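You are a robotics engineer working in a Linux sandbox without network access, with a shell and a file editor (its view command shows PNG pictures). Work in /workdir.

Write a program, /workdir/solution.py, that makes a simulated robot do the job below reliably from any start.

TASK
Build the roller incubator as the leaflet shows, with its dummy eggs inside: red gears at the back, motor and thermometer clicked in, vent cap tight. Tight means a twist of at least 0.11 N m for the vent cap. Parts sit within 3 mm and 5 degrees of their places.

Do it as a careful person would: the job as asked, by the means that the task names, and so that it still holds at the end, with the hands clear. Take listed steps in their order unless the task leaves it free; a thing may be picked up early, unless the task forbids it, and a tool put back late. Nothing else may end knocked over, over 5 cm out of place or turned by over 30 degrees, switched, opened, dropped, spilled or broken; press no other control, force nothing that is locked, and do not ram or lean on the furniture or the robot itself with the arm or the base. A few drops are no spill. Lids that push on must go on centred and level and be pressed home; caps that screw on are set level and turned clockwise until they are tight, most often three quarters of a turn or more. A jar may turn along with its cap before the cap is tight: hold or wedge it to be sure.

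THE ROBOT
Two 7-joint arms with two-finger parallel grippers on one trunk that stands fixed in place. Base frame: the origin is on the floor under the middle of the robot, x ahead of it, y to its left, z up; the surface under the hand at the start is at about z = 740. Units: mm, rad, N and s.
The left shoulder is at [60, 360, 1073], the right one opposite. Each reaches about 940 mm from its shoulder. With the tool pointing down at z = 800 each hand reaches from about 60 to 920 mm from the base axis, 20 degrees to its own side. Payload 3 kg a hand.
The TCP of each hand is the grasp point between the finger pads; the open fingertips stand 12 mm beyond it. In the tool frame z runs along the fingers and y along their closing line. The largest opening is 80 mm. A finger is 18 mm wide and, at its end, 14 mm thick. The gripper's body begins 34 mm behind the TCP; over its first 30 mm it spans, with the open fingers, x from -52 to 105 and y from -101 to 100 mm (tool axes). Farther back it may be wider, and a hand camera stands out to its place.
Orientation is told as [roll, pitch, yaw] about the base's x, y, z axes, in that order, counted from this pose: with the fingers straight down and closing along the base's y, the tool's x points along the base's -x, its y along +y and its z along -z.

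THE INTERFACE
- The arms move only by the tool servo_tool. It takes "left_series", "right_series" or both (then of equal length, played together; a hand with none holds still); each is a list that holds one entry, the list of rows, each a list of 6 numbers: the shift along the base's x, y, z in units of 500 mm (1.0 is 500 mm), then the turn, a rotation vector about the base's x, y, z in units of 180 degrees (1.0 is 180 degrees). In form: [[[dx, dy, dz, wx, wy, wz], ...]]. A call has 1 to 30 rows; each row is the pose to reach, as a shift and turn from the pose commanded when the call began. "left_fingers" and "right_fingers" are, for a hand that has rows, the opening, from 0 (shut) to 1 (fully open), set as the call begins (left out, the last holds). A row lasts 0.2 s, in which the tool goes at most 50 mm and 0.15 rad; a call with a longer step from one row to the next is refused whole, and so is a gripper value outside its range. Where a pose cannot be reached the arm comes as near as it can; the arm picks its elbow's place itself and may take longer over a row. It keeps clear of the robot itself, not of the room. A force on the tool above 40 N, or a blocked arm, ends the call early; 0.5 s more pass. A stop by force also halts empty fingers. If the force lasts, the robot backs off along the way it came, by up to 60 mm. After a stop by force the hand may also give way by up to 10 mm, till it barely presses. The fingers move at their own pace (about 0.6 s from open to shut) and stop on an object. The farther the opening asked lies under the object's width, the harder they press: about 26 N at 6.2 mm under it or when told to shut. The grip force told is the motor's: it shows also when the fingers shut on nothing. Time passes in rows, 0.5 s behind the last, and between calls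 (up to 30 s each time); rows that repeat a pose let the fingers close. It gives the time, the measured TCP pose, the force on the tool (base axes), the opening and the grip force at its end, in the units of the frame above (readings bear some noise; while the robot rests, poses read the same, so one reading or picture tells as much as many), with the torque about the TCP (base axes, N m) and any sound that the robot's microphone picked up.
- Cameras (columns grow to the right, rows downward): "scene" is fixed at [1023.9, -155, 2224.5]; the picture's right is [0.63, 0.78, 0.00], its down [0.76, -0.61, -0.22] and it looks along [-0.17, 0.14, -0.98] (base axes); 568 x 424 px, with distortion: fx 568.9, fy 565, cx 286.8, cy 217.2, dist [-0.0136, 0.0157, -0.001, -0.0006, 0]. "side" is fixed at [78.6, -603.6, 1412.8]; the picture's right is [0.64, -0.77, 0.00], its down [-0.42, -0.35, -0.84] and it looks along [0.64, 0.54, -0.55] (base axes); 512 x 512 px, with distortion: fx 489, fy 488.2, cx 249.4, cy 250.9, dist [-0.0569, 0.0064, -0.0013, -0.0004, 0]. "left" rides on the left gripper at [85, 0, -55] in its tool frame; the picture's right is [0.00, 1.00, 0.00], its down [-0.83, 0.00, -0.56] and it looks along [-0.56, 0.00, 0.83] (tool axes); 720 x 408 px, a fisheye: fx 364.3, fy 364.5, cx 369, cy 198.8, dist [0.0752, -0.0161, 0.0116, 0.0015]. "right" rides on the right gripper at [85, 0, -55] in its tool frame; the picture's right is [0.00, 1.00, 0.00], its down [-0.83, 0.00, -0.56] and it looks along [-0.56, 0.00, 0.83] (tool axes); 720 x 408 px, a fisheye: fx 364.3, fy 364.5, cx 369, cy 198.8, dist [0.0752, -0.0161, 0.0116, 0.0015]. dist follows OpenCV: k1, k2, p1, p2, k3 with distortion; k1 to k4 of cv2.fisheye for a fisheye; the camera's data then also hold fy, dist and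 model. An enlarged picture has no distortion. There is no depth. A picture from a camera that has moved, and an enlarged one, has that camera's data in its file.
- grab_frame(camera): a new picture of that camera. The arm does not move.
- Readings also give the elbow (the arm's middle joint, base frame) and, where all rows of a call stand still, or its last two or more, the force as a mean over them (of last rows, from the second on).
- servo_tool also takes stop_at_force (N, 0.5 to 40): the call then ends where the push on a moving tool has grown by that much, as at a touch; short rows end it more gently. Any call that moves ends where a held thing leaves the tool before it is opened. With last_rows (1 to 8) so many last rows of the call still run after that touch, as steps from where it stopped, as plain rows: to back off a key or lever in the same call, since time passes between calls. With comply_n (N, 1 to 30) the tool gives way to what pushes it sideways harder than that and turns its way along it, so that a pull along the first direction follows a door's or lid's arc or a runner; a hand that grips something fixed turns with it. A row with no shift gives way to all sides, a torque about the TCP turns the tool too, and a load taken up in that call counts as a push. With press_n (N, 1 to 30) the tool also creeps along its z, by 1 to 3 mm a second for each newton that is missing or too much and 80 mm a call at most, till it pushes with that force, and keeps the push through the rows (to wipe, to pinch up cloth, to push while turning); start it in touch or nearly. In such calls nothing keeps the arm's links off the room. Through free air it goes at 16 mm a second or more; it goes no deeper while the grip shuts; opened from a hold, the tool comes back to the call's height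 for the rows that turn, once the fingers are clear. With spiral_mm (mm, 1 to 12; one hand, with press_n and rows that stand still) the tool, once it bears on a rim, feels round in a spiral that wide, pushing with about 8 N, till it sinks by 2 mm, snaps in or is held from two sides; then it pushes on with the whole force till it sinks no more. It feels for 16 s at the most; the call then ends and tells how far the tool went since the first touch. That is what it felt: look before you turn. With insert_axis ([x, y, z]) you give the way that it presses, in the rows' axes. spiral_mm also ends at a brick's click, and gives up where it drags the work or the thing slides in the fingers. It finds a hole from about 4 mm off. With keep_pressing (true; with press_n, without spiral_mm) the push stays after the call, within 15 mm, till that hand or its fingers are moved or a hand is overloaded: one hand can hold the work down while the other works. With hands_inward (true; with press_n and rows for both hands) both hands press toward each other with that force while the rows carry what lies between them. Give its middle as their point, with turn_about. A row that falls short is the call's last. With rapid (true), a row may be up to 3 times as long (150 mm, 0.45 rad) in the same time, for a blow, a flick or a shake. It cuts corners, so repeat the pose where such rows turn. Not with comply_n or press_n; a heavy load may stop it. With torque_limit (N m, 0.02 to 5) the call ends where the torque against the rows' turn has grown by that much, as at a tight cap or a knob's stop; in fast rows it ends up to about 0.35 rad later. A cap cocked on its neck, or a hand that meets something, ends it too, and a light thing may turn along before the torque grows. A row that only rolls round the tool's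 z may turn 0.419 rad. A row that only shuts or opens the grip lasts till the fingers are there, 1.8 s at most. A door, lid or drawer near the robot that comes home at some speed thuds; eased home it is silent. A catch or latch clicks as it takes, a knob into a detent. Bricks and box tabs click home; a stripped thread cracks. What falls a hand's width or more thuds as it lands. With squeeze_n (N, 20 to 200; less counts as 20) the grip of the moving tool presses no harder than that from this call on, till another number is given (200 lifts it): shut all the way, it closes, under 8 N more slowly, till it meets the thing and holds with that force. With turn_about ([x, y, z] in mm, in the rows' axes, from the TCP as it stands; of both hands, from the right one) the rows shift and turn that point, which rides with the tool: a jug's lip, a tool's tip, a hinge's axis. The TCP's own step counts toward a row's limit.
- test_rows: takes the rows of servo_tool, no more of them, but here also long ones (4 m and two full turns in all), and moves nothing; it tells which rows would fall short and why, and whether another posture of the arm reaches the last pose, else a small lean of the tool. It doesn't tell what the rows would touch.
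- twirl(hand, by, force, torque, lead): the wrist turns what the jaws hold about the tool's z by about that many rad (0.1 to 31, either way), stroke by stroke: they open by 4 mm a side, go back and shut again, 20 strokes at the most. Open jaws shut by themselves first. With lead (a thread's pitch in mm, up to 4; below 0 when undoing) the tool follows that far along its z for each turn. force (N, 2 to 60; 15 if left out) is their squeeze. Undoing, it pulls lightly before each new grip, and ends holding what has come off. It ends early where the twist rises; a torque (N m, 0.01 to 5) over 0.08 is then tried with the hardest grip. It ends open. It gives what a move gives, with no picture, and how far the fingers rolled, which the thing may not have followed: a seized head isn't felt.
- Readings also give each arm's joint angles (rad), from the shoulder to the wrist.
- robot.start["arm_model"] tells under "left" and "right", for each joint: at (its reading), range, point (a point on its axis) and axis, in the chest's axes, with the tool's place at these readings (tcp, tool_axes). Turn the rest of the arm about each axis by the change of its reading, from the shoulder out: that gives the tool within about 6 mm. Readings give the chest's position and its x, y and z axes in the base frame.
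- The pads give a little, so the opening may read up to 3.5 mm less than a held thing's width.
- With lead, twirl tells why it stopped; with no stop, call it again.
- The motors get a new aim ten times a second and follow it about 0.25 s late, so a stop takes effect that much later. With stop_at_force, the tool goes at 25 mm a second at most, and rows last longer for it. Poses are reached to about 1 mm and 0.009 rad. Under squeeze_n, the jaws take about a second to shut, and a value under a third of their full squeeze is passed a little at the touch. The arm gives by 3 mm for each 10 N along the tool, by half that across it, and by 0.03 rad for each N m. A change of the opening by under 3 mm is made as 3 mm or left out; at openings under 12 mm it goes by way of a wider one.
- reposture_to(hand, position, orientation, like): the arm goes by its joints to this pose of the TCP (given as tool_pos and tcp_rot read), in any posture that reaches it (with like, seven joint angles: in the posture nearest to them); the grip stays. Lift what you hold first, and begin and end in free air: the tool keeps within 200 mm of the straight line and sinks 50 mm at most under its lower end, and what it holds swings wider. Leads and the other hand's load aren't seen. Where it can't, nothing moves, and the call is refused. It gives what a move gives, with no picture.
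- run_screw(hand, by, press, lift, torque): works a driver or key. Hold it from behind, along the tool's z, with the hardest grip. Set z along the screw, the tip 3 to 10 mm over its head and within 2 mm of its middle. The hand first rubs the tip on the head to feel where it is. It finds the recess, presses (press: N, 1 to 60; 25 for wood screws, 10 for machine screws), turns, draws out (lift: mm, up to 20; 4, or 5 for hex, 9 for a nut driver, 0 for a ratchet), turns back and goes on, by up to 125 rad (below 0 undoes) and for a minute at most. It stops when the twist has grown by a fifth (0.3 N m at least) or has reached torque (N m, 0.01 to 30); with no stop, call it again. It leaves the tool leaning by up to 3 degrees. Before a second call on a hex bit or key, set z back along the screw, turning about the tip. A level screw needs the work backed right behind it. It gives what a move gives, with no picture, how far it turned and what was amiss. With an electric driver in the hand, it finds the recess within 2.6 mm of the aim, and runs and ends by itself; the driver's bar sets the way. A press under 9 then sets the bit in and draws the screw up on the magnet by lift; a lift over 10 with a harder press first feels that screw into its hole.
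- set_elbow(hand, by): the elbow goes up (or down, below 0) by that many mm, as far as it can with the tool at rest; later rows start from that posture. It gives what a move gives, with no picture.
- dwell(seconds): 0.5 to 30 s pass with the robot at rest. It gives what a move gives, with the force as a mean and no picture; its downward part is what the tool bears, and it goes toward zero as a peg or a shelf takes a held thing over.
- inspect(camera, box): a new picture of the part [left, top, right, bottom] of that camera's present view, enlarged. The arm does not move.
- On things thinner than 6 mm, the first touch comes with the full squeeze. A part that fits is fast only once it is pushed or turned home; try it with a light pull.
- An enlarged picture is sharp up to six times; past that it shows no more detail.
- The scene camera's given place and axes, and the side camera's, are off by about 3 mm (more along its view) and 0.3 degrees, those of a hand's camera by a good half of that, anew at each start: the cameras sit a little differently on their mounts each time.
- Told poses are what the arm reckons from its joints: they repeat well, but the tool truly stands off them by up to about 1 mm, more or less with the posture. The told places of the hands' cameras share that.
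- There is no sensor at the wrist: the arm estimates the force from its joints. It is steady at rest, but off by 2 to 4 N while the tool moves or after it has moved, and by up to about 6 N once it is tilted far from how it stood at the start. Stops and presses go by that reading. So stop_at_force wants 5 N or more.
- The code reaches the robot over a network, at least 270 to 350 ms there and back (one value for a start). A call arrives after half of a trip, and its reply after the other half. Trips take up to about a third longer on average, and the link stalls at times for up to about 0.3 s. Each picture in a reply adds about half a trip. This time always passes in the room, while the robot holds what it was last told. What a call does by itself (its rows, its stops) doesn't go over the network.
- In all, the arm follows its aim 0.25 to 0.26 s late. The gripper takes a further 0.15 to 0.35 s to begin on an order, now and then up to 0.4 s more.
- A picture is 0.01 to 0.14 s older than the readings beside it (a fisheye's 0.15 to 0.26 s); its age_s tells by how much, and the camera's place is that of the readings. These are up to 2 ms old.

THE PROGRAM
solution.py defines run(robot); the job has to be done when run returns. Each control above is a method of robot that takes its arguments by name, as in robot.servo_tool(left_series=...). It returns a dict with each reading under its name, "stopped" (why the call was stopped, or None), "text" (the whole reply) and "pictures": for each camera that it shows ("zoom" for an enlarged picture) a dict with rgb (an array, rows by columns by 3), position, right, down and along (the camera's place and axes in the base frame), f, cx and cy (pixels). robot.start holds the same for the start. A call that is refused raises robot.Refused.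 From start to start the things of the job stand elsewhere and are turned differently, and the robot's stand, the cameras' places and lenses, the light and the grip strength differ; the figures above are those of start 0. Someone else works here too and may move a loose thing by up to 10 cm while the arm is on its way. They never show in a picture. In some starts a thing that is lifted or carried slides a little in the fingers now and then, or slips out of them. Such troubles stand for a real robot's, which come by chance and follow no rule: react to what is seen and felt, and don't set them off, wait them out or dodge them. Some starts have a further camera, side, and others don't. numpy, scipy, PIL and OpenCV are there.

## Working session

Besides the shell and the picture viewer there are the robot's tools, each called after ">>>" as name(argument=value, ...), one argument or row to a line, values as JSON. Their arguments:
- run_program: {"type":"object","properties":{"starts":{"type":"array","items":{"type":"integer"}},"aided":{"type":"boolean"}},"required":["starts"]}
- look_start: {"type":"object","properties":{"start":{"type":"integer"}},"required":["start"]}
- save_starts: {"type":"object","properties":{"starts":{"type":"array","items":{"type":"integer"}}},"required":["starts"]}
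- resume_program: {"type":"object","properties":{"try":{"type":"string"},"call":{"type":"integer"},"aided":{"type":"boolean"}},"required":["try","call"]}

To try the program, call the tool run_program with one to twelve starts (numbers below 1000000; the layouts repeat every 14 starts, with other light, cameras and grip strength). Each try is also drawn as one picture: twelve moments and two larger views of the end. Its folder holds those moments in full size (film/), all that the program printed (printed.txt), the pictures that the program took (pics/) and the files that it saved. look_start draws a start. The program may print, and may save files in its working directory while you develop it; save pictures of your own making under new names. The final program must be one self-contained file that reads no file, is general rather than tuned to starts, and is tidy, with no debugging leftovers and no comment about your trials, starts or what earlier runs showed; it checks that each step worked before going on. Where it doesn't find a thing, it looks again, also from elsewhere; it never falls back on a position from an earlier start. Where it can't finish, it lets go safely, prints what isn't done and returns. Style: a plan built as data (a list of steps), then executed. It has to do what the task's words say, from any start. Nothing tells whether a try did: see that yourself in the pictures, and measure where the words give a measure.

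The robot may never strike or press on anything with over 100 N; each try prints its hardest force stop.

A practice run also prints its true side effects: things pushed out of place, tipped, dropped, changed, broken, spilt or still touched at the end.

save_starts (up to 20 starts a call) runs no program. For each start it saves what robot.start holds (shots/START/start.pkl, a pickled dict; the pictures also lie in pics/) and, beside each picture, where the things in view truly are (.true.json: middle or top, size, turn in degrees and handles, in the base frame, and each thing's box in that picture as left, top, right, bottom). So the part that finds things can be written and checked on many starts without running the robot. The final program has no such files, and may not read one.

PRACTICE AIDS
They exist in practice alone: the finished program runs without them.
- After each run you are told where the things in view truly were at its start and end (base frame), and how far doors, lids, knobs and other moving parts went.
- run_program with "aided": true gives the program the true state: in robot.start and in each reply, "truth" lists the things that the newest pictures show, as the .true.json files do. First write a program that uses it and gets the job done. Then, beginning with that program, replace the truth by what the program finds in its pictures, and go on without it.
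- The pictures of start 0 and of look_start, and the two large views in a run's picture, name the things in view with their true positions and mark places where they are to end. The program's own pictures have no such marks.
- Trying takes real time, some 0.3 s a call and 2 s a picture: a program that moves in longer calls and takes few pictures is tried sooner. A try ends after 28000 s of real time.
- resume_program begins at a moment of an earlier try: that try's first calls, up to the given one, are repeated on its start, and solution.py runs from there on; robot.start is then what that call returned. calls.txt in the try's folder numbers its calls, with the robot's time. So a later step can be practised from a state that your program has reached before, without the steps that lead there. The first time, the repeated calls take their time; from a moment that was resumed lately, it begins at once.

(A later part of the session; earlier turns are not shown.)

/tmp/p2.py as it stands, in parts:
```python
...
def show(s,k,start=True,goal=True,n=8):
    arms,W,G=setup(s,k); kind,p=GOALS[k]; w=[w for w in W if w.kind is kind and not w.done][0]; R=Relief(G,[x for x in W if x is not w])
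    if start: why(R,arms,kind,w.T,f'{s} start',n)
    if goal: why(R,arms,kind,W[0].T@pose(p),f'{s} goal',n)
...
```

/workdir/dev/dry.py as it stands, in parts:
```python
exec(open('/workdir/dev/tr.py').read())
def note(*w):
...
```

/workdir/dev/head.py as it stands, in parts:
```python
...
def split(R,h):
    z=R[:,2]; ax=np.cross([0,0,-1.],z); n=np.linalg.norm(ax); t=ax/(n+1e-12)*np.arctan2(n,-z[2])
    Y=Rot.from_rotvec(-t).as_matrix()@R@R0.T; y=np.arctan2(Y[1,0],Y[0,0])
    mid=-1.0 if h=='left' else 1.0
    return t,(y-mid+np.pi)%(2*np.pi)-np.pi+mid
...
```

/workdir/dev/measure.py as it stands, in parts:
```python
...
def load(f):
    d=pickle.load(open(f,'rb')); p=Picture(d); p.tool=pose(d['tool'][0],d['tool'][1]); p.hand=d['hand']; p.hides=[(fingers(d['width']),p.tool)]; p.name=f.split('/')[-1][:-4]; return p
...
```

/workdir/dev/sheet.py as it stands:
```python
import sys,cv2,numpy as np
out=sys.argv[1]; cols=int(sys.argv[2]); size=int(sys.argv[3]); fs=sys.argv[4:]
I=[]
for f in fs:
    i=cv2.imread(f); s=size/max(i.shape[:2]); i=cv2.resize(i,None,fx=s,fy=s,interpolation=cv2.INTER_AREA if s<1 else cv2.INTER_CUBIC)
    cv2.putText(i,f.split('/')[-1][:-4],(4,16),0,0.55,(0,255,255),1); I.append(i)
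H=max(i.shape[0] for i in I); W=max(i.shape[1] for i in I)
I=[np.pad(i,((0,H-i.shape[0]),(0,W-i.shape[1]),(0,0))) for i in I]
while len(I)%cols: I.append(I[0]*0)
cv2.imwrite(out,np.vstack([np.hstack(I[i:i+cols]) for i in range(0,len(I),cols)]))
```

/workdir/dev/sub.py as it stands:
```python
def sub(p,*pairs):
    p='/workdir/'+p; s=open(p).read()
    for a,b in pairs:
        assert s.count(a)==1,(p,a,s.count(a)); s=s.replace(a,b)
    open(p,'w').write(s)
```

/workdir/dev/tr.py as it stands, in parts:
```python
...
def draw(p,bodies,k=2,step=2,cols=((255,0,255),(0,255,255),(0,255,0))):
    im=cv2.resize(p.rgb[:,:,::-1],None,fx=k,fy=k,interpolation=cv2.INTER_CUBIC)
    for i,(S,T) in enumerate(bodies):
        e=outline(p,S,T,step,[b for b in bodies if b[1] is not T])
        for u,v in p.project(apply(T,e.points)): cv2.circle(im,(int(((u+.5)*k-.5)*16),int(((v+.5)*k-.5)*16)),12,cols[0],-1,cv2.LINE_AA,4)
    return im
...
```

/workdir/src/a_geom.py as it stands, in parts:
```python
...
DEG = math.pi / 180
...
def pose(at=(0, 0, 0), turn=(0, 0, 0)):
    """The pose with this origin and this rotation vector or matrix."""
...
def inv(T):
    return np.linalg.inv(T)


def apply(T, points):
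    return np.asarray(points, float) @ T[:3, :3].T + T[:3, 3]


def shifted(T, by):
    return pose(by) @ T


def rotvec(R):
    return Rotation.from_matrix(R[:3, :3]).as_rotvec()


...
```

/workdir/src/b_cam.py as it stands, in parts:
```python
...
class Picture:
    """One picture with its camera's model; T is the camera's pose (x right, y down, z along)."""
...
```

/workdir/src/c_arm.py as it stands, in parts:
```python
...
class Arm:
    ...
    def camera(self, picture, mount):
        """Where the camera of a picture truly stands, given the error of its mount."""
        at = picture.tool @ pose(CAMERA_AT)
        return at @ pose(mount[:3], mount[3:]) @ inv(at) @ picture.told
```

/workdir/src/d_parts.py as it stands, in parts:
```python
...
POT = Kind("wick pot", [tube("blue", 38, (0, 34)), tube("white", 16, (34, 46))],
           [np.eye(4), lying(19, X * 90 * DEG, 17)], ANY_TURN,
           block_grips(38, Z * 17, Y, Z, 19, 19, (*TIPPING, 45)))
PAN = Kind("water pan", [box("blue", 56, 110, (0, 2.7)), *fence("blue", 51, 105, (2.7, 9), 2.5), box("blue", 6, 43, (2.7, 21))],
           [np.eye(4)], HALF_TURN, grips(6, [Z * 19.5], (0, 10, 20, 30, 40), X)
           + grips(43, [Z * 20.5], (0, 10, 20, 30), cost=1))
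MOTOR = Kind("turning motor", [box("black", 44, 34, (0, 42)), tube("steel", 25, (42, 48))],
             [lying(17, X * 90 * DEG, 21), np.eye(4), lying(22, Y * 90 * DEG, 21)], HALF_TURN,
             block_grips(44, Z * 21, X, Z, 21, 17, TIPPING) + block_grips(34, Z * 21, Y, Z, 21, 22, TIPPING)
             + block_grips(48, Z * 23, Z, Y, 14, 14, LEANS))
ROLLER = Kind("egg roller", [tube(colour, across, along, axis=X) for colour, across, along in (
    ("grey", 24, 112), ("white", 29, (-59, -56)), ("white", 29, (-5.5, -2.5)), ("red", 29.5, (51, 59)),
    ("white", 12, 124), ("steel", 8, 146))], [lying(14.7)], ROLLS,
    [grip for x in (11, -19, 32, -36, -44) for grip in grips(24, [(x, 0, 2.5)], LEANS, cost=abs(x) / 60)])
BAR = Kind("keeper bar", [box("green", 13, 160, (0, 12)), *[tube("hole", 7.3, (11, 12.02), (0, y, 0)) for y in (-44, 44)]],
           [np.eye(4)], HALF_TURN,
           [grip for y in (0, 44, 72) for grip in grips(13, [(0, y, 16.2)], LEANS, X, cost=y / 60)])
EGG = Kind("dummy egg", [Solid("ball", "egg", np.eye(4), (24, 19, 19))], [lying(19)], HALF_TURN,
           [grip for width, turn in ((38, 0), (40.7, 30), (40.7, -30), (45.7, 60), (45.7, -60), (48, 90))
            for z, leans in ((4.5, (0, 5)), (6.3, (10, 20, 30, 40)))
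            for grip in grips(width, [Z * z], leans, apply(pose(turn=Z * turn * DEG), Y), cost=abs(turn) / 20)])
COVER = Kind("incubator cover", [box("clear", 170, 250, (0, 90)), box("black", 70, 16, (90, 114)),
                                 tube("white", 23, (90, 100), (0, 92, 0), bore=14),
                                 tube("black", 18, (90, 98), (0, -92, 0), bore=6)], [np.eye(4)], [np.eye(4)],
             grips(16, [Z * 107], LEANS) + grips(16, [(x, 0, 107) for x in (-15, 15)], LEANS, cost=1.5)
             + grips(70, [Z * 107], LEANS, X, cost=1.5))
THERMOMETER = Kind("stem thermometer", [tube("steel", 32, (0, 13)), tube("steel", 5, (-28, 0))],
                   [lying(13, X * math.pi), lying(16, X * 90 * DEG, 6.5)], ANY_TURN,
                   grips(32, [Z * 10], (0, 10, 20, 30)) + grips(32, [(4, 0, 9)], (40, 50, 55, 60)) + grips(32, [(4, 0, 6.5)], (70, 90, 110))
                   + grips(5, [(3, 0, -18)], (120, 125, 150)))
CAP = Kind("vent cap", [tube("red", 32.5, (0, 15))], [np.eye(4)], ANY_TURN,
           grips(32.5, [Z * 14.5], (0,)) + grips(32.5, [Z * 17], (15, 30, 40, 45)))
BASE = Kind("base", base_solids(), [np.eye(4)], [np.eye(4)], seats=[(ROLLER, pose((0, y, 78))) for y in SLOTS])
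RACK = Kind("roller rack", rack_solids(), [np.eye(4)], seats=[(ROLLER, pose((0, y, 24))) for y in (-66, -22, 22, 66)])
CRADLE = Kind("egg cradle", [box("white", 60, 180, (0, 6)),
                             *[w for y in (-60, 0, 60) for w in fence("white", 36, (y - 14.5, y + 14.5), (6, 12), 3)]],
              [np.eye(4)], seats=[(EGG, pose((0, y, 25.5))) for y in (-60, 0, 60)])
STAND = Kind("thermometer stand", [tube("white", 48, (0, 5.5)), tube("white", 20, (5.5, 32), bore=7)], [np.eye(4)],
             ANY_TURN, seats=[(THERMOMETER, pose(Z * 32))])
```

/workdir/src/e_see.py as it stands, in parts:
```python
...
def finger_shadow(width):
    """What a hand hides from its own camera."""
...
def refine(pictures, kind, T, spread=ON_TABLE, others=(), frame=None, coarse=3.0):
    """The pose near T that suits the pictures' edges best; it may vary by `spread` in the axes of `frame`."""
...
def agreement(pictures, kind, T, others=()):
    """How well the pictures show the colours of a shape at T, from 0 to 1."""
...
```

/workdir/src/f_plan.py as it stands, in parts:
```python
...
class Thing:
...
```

>>> run_program(
  starts=[13],
  aided=true,
)

```text
start 13: the program ran to its end; ended at 168 s after 68 calls; force stops 0; side effects: inc pot is still touched; picture: runs/011_start13/film.png
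truly, at the start (base frame, mm): water pan middle [675.0, 448.0, 750.0], turned -37.0 degrees; wick pot middle [853.0, -461.0, 763.0], turned -30.0 degrees; egg roller middle [831.0, -216.0, 764.0], turned -88.0 degrees; egg roller middle [833.0, -260.0, 764.0], turned -88.0 degrees; egg roller middle [835.0, -306.0, 764.0], turned -88.0 degrees; egg roller middle [836.0, -348.0, 764.0], turned -88.0 degrees; keeper bar middle [642.0, 148.0, 746.0], turned -99.0 degrees; keeper bar middle [600.0, -93.0, 746.0], turned -85.0 degrees; dummy egg middle [679.0, -174.0, 765.0], turned -89.0 degrees; dummy egg middle [680.0, -234.0, 765.0], turned -89.0 degrees; dummy egg middle [681.0, -294.0, 765.0], turned -89.0 degrees; incubator cover middle [895.0, 422.0, 797.0], turned -174.0 degrees; turning motor middle [724.0, -463.0, 757.0], turned -53.0 degrees; vent cap middle [596.0, 259.0, 747.0], turned 15.0 degrees; stem thermometer middle [594.0, 293.0, 760.0], turned -84.0 degrees; egg cradle middle [680.0, -234.0, 745.0], turned -89.0 degrees
truly, at the end (base frame, mm): water pan middle [675.0, 448.0, 750.0], turned -37.0 degrees; wick pot middle [712.0, -52.0, 825.0], turned 33.0 degrees; egg roller middle [831.0, -216.0, 764.0], turned -88.0 degrees; egg roller middle [833.0, -260.0, 764.0], turned -88.0 degrees; egg roller middle [835.0, -306.0, 764.0], turned -88.0 degrees; egg roller middle [836.0, -348.0, 764.0], turned -88.0 degrees; keeper bar middle [642.0, 148.0, 746.0], turned -99.0 degrees; keeper bar middle [600.0, -93.0, 746.0], turned -85.0 degrees; dummy egg middle [679.0, -174.0, 765.0], turned -89.0 degrees; dummy egg middle [680.0, -234.0, 765.0], turned -89.0 degrees; dummy egg middle [681.0, -294.0, 765.0], turned -89.0 degrees; incubator cover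 middle [895.0, 422.0, 797.0], turned -174.0 degrees; turning motor middle [724.0, -463.0, 757.0], turned -53.0 degrees; vent cap middle [596.0, 259.0, 747.0], turned 15.0 degrees; stem thermometer middle [594.0, 293.0, 760.0], turned -84.0 degrees; egg cradle middle [680.0, -234.0, 745.0], turned -89.0 degrees
0.63 [895.  422.2 740. ] [0. 0. 1.]
== -1 call 27 t=103 real=108
== 0 call 27 t=103 real=108
  27 wick pot r10>10 w38 [4]
  30   sees wick pot 0.74 [ 0.3  0.2 -0. ] 0.0
  33   down None [0.3 0.8 0.4] [-0.9 -0.4  0.6]
  34   grip 36.5 38 42.8 [-0.7 -0.2  0.6]
  35   lifted 36.5 [ 0.3  1.5 -0.6]
  37   in hand 0.5 [0.  0.1 0.1] [-0.   0.1 -0. ]
  37   in hand 0.62 [-5.7  0.3  0.3] [-0.  12.6 -0. ]
  37   site 0.4 [-0.4 -0.2 -0.1] [0. 0. 0.]
  39   set True [-0.   0.4 12.9] [-0.2  1.3 -1.1] 36.2
  41   in hand 0.51 [-0.1  0.  -0.1] [ 0.   0.1 -0. ]
  41   in hand 0.53 [-2.9 -0.   1.6] [-0.2  6.9  0.1]
  41   site 0.44 [-0.6 -0.2 -0.2] [0. 0. 0.]
  43   set True [-0.2  0.2 12.5] [-0.6  0.1 -0.9] 36.2
  45   in hand 0.48 [-0.1  0.  -0.1] [-0.  0. -0.]
  45   in hand 0.53 [-1.3  0.1  1.8] [ 0.2  3.3 -0.1]
  45   site 0.43 [-0.5 -0.  -0.1] [ 0. -0.  0.]
  47   set True [-0.6  0.6 11.2] [-1.2  1.7  0.4] 36.2
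  49   in hand 0.48 [-0.1 -0.1 -0.2] [ 0.  -0.2  0. ]
  49   in hand 0.41 [ 3.2 -0.2  4.3] [ 0.  -1.8  0. ]
  49   site 0.45 [-0.5 -0.5 -0.3] [0. 0. 0.]
  51   set True [ 0.5 -0.1 11.4] [-0.6 -0.8 -0.8] 36.2
  53   in hand 0.42 [ 0. -0.  0.] [ 0. -0.  0.]
  53   in hand 0.39 [ 3.6 -0.2  3.3] [-0.2 -4.6  0.1]
  53   site 0.44 [-0.4 -0.3 -0.1] [ 0. -0. -0.]
  55   set True [ 0.5 -0.3 11.4] [-0.2 -1.3  1. ] 36.2
  57   in hand 0.43 [-0.  -0.  -0.1] [0. 0. 0.]
  57   in hand 0.38 [ 3.9 -0.2  3.6] [-0.2 -3.9  0.1]
  57   site 0.45 [-0.5 -0.5 -0.2] [ 0. -0.  0.]
  59   set True [-0.4  0.8 11.2] [ 0.   2.9 -0.3] 36.2
  61   in hand 0.42 [-0.   0.1 -0.1] [-0.  0.  0.]
  61   in hand 0.38 [5.5 0.1 2.8] [ 0.2 -2.5 -0.1]
  61   site 0.45 [-0.8 -0.1 -0.2] [ 0. -0.  0.]
  63   set True [-1.1  0.7 11.1] [ 0.2 -0.2  0.1] 36.2
  65   in hand 0.41 [-0.1 -0.  -0.2] [ 0.  -0.2  0. ]
  65   in hand 0.39 [ 6.3 -0.2  4.4] [-0.2 -7.9  0.1]
  65   site 0.44 [-0.7 -0.5 -0.1] [ 0. -0.  0.]
  67   set True [ 1.5 -0.  11.3] [ 2.1  1.9 -0.2] 36.2
Traceback (most recent call last):
  File "solution.py", line 1457, in run
    h.survey() if k == -2 else h.fetch_early(PLAN) if k == -1 else h.fit(PLAN[k])
                                                                   ~~~~~^^^^^^^^^
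  File "solution.py", line 1349, in fit
    self.put(thing, move, site if move.last else None, step)
    ~~~~~~~~^^^^^^^^^^^^^^^^^^^^^^^^^^^^^^^^^^^^^^^^^^^^^^^^
  File "solution.py", line 1281, in put
    raise Trouble(f"the {thing.kind.name} won't go in")
<run_path>.Trouble: the wick pot won't go in
FAILED 68
```

```bash
cd /workdir; export OMP_NUM_THREADS=1 OPENBLAS_NUM_THREADS=1; head -20 runs/011_start13/printed.txt | cut -c1-160; cat >> dev/tr.py <<'E'
KINDS = {k.name: k for k in (POT, PAN, MOTOR, ROLLER, BAR, EGG, COVER, THERMOMETER, CAP, BASE, RACK, CRADLE, STAND)}
_looks={}
def shot(run,n):
    "picture of call n of a run, with the things as believed then"
    run=glob.glob(f'/workdir/runs/{run}*')[0]
    if run not in _looks: _looks[run]=pickle.load(open(run+'/looks.pkl','rb'))
    L=_looks[run][n]; d=L['state']; arms=[Arm(None,d['readings'],h) for h in('left','right')]
    for a,m in zip(arms,d['mounts']): a.mount=m
    a=arms[L['hand']=='right']; f=f"{run}/pics/{n:03d}_{a.name}"
    data=json.load(open(f+'.json')); data['rgb']=cv2.imread(f+'.png')[:,:,::-1]
    p=Picture(data,[(finger_shadow(a.width),a.T)]); p.tool,p.arm=a.T,a; p.T=a.camera(p,a.mount); W=[]
    for k,T,v in d['things']: W.append(Thing(KINDS[k],T)); vars(W[-1]).update(v)
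    p.truth=L.get('truth'); return p,W
E
cat > dev/show.py <<'E'
exec(open('/workdir/dev/tr.py').read())
# show.py run cols zoom n1 n2 ... (n with r suffix: raw)
run,cols,k=sys.argv[1],int(sys.argv[2]),float(sys.argv[3]); ims=[]
for n in sys.argv[4:]:
    p,W=shot(run,int(n.strip('r'))); B=[(w.kind.solids,p.tool@w.held if getattr(w,'held',None) is not None and not w.done and p.arm.width<79 else w.T) for w in W]
    im=draw(p,[] if 'r' in n else B,k,3); cv2.putText(im,n,(4,20),0,0.7,(0,255,255),2); ims.append(im)
while len(ims)%cols: ims.append(ims[0]*0)
cv2.imwrite('/tmp/s.png',np.vstack([np.hstack(ims[i:i+cols]) for i in range(0,len(ims),cols)]))
E
python3 dev/show.py 011 2 1.3 30 37 37r 41r
```

```text
== -2 call 0 t=0 real=0
  23 base 0.65 [762.7  44.7 739.9]
  23 incubator cover [(0.49, array([878., 419.])), (0.43, array([878., 419.]))]
  23 roller rack [(0.79, array([ 833., -283.])), (0.56, array([ 835., -327.]))]
  23 egg cradle [(0.78, array([ 680., -234.])), (0.59, array([ 680., -247.]))]
  23 water pan [(0.79, array([674., 448.])), (0.52, array([700., 428.]))]
  23 wick pot [(0.78, array([ 852., -462.])), (0.39, array([ 833., -453.]))]
  23 vent cap [(0.86, array([595., 259.])), (0.24, array([584., 693.]))]
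  23 keeper bar [(0.84, array([600., -94.])), (0.83, array([642., 147.]))]
  23 keeper bar [(0.83, array([642., 147.])), (0.67, array([637., 114.]))]
  23 turning motor [(0.83, array([ 709., -444.])), (0.59, array([ 739., -449.]))]
  23 thermometer stand [(0.81, array([683., 322.])), (0.41, array([601., 291.]))]
  23 stem thermometer [(0.87, array([593., 292.])), (0.56, array([594., 288.]))]
  27 find incubator cover 0.63 [895.  422.2 740. ] [0. 0. 1.]
== -1 call 27 t=103 real=108
== 0 call 27 t=103 real=108
  27 wick pot r10>10 w38 [4]
  30   sees wick pot 0.74 [ 0.3  0.2 -0. ] 0.0
  33   down None [0.3 0.8 0.4] [-0.9 -0.4  0.6]
  34   grip 36.5 38 42.8 [-0.7 -0.2  0.6]Traceback (most recent call last):
  File "/workdir/dev/show.py", line 5, in <module>
    p,W=shot(run,int(n.strip('r'))); B=[(w.kind.solids,p.tool@w.held if getattr(w,'held',None) is not None and not w.done and p.arm.width<79 else w.T) for w in W]
        ~~~~^^^^^^^^^^^^^^^^^^^^^^^
  File "<string>", line 84, in shot
FileNotFoundError: [Errno 2] No such file or directory: '/workdir/runs/011_start13/pics/030_right.json'
```

View /tmp/s.png

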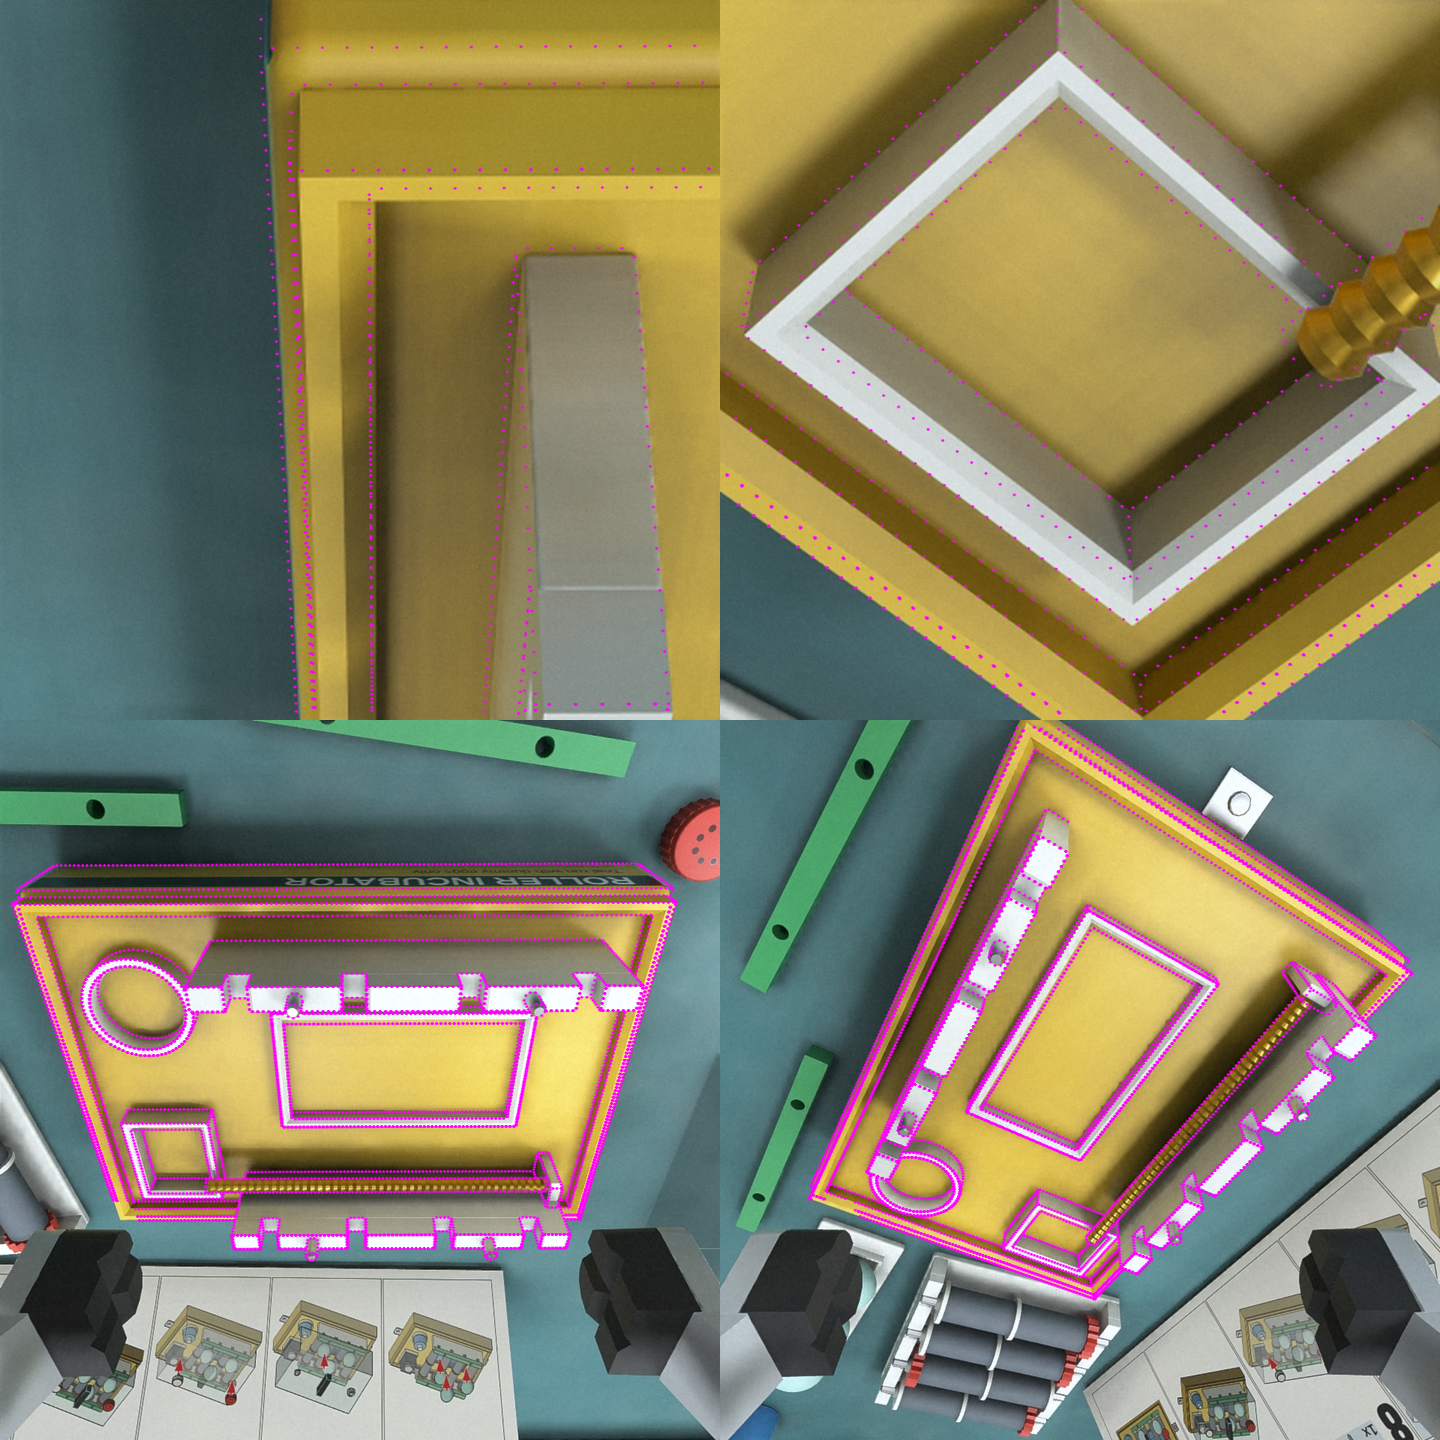

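```bash
cd /workdir; ls runs/011_start13/pics | grep png | tr '\n' ' '; python3 -c "
import pickle;print(list(pickle.load(open('runs/011_start13/looks.pkl','rb'))))"; sed -n '1,3p;28,40p' runs/011_start13/calls.txt | cut -c1-150
```

```text
000_left.png 000_right.png 000_scene.png 000_side.png 004_left.png 006_left.png 011_right.png 013_right.png 017_right.png 019_right.png 022_right.png 027_left.png 029_left.png 032_left.png 035_left.png 038_left.png 042_right.png 051_right.png 056_right.png 061_right.png 065_right.png 070_right.png 074_right.png 079_right.png 083_right.png [3, 5, 8, 10, 12, 14, 16, 19, 21, 23, 25, 27, 30, 37, 41, 45, 49, 53, 57, 61, 65]
1 3.2 s servo_tool
2 6.9 s servo_tool
3 7.3 s grab_frame
28 110.9 s servo_tool
29 115.5 s servo_tool
30 115.8 s grab_frame
31 117.5 s servo_tool
32 119.0 s servo_tool
33 121.1 s servo_tool
34 122.7 s servo_tool
35 124.4 s servo_tool
36 129.5 s servo_tool
37 129.8 s grab_frame
38 131.7 s servo_tool
39 133.0 s servo_tool
40 134.3 s servo_tool
```

```bash
cd /workdir; export OMP_NUM_THREADS=1 OPENBLAS_NUM_THREADS=1; python3 - <<'E'
exec(open('/workdir/dev/sub.py').read())
sub('dev/tr.py',('''f=f"{run}/pics/{n:03d}_{a.name}"''','''F=sorted((f[:-4] for f in glob.glob(run+'/pics/*.png') if '/000_' not in f),key=lambda f:int(f.split('/')[-1].split('_')[0])); f=F[len(F)-len(_looks[run])+list(_looks[run]).index(n)]'''))
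E
python3 dev/show.py 011 2 1.3 30 37 37r 41r
```

```text
(no output)
```

View /tmp/s.png

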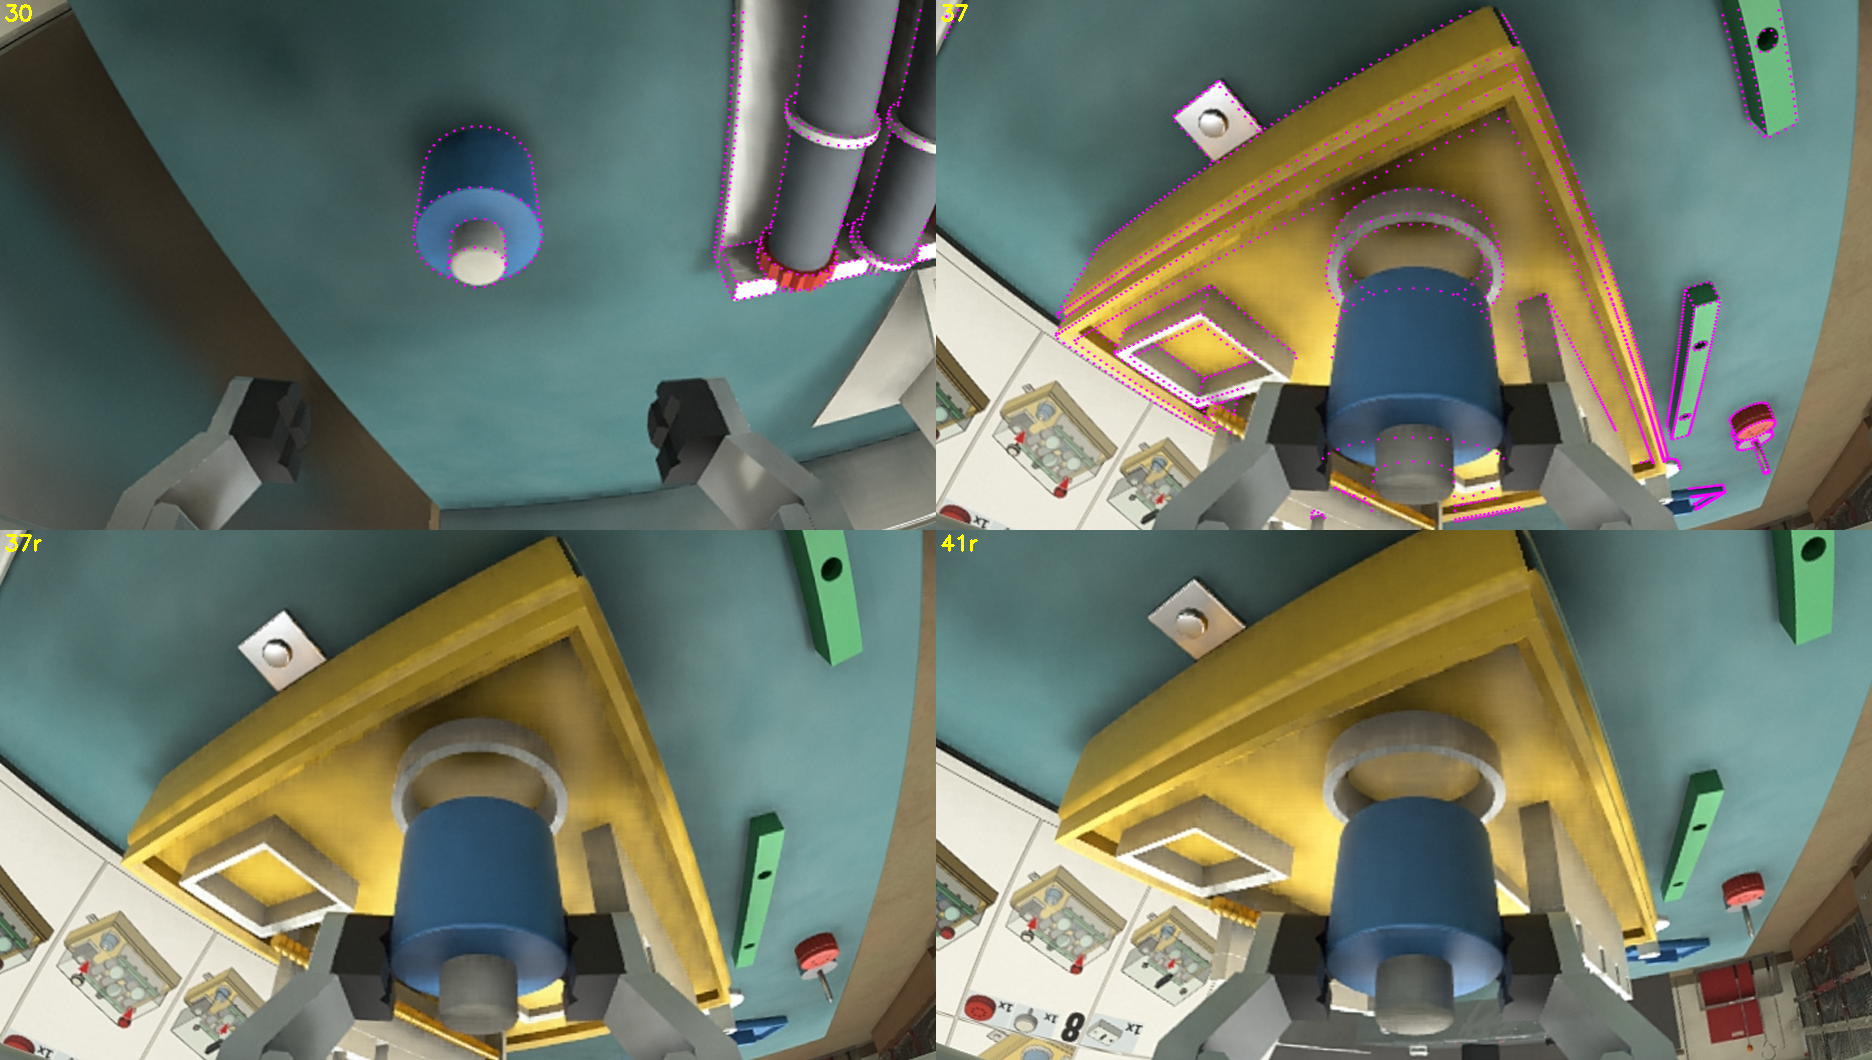

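```bash
cd /workdir; export OMP_NUM_THREADS=1 OPENBLAS_NUM_THREADS=1; cat > /tmp/q.py <<'E'
exec(open('/workdir/dev/tr.py').read())
for n in (30,37,41,45,49,65):
    p,W=shot('011',n); w=[w for w in W if w.kind is POT][0]
    t=[o for o in p.truth if 'pot' in o['name']][0]
    print(n,t['centre'],t['tilt'],'in tool',apply(inv(p.tool),t['centre']),'believed',apply(w.held,Z*23) if n>30 else '', 'tool',p.tool[:3,3],p.tool[:3,2],p.arm.width)
    if n==37:
        for dx in (-6,0,6,10):
            for r in (-10,0,10):
                T=p.tool@pose((dx,0,0),Y*r*DEG)@w.held; s=refine([p],POT,T,(3,0.3,3,0.005,0.1,0.005),[],p.tool,3); D=inv(p.tool)@s.T@inv(w.held)
                print('   ',dx,r,round(s.score,2),D[:3,3],rotvec(D)/DEG)
E
python3 /tmp/q.py; python3 dev/sheet.py /tmp/s.png 1 1400 runs/006_start12/fing1.png; python3 dev/sheet.py /tmp/s.png 3 560 runs/006_start12/fing[0-4].png runs/006_start12/own40.png
```

```text
30 [853.0, -461.0, 763.0] 0 in tool [10.29  0.81 75.27] believed  tool [ 849.6 -460.9  838.9] [ 0.17 -0.04 -0.98] 79.6
37 [718.0, -48.0, 825.0] 0 in tool [ 0.   -0.47 13.71] believed [-1.04  0.    5.88] tool [716.4 -49.8 838.5] [ 0.09  0.15 -0.99] 36.2
    -6 -10 0.47 [ 3.61 -0.16  2.27] [ 0.48  0.34 -0.07]
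    -6 0 0.63 [-6.18  0.27  0.59] [-0.   12.77 -0.03]
    -6 10 0.62 [-6.98  0.22  0.58] [-0.08 15.09 -0.  ]
    0 -10 0.53 [2.05 0.11 6.35] [-0.28 -3.96  0.03]
    0 0 0.47 [ 3.56 -0.31  1.53] [ 0.59  3.35 -0.11]
    0 10 0.6 [-6.87  0.2   2.1 ] [-0.01 15.65 -0.  ]
    6 -10 0.53 [2.26 0.12 6.11] [-0.25 -4.24  0.04]
    6 0 0.53 [2.12 0.12 6.27] [-0.26 -4.03  0.04]
    6 10 0.47 [ 3.74 -0.2   2.15] [ 0.49  0.4  -0.11]
    10 -10 0.53 [2.53 0.14 5.8 ] [-0.24 -4.63  0.05]
    10 0 0.53 [2.19 0.12 6.19] [-0.27 -4.11  0.05]
    10 10 0.4 [15.9  -0.79 -2.03] [-0.39  6.41 -0.  ]
41 [716.0, -50.0, 824.0] 13 in tool [-0.06 -0.04 13.72] believed [-5.48  0.26  6.31] tool [713.3 -54.7 836.6] [ 0.19  0.34 -0.92] 36.2
45 [717.0, -49.0, 824.0] 12 in tool [-0.52  0.48 13.42] believed [-5.57  0.27  6.19] tool [714.6 -54.1 836.2] [ 0.19  0.33 -0.92] 36.2
49 [718.0, -51.0, 826.0] 16 in tool [-0.57 -0.56 13.19] believed [-6.52  0.33  8.27] tool [714.4 -56.2 837.6] [ 0.22  0.38 -0.9 ] 36.2
65 [718.0, -51.0, 825.0] 14 in tool [ 0.25  0.03 13.2 ] believed [-6.69  0.3   7.96] tool [715.3 -55.8 837. ] [ 0.21  0.38 -0.9 ] 36.2
```

View /tmp/s.png

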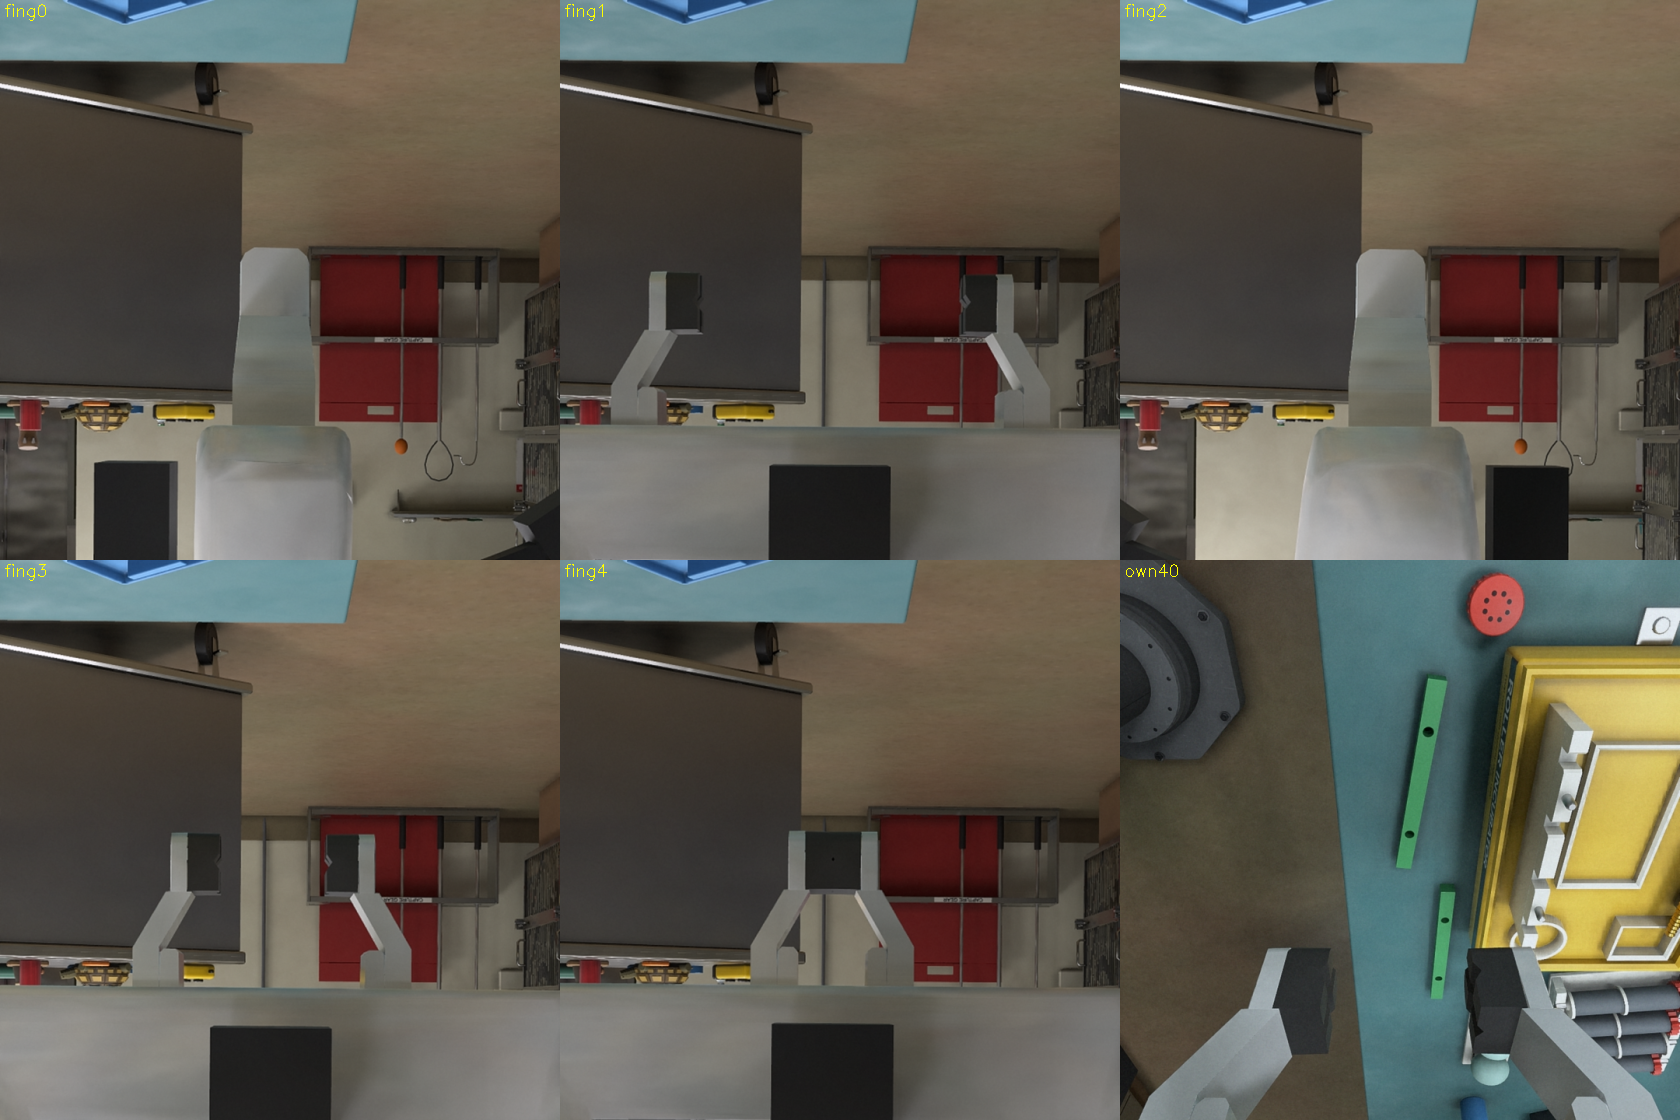

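```bash
cd /workdir; export OMP_NUM_THREADS=1 OPENBLAS_NUM_THREADS=1; cat > /tmp/q.py <<'E'
exec(open('/workdir/dev/tr.py').read())
p,W=shot('011',37); w=[w for w in W if w.kind is POT][0]; print(p.arm.mount*[1,1,1,57,57,57])
ims=[]
for T in (p.tool@w.held, shifted(p.tool@w.held,-Z*8), p.tool@pose((-6.2,0.3,0.6),Y*12.8*DEG)@w.held):
    im=draw(p,[(POT.solids,T)],3,1.5); ims.append(im[450:,800:1420]); print(agreement([p],POT,T))
cv2.imwrite('/tmp/s.png',np.hstack(ims))
E
python3 /tmp/q.py
```

```text
[-0.63  0.54  0.02 -0.04  0.    0.05]
0.5984213063886423
0.40154145045850964
0.782040177139653
```

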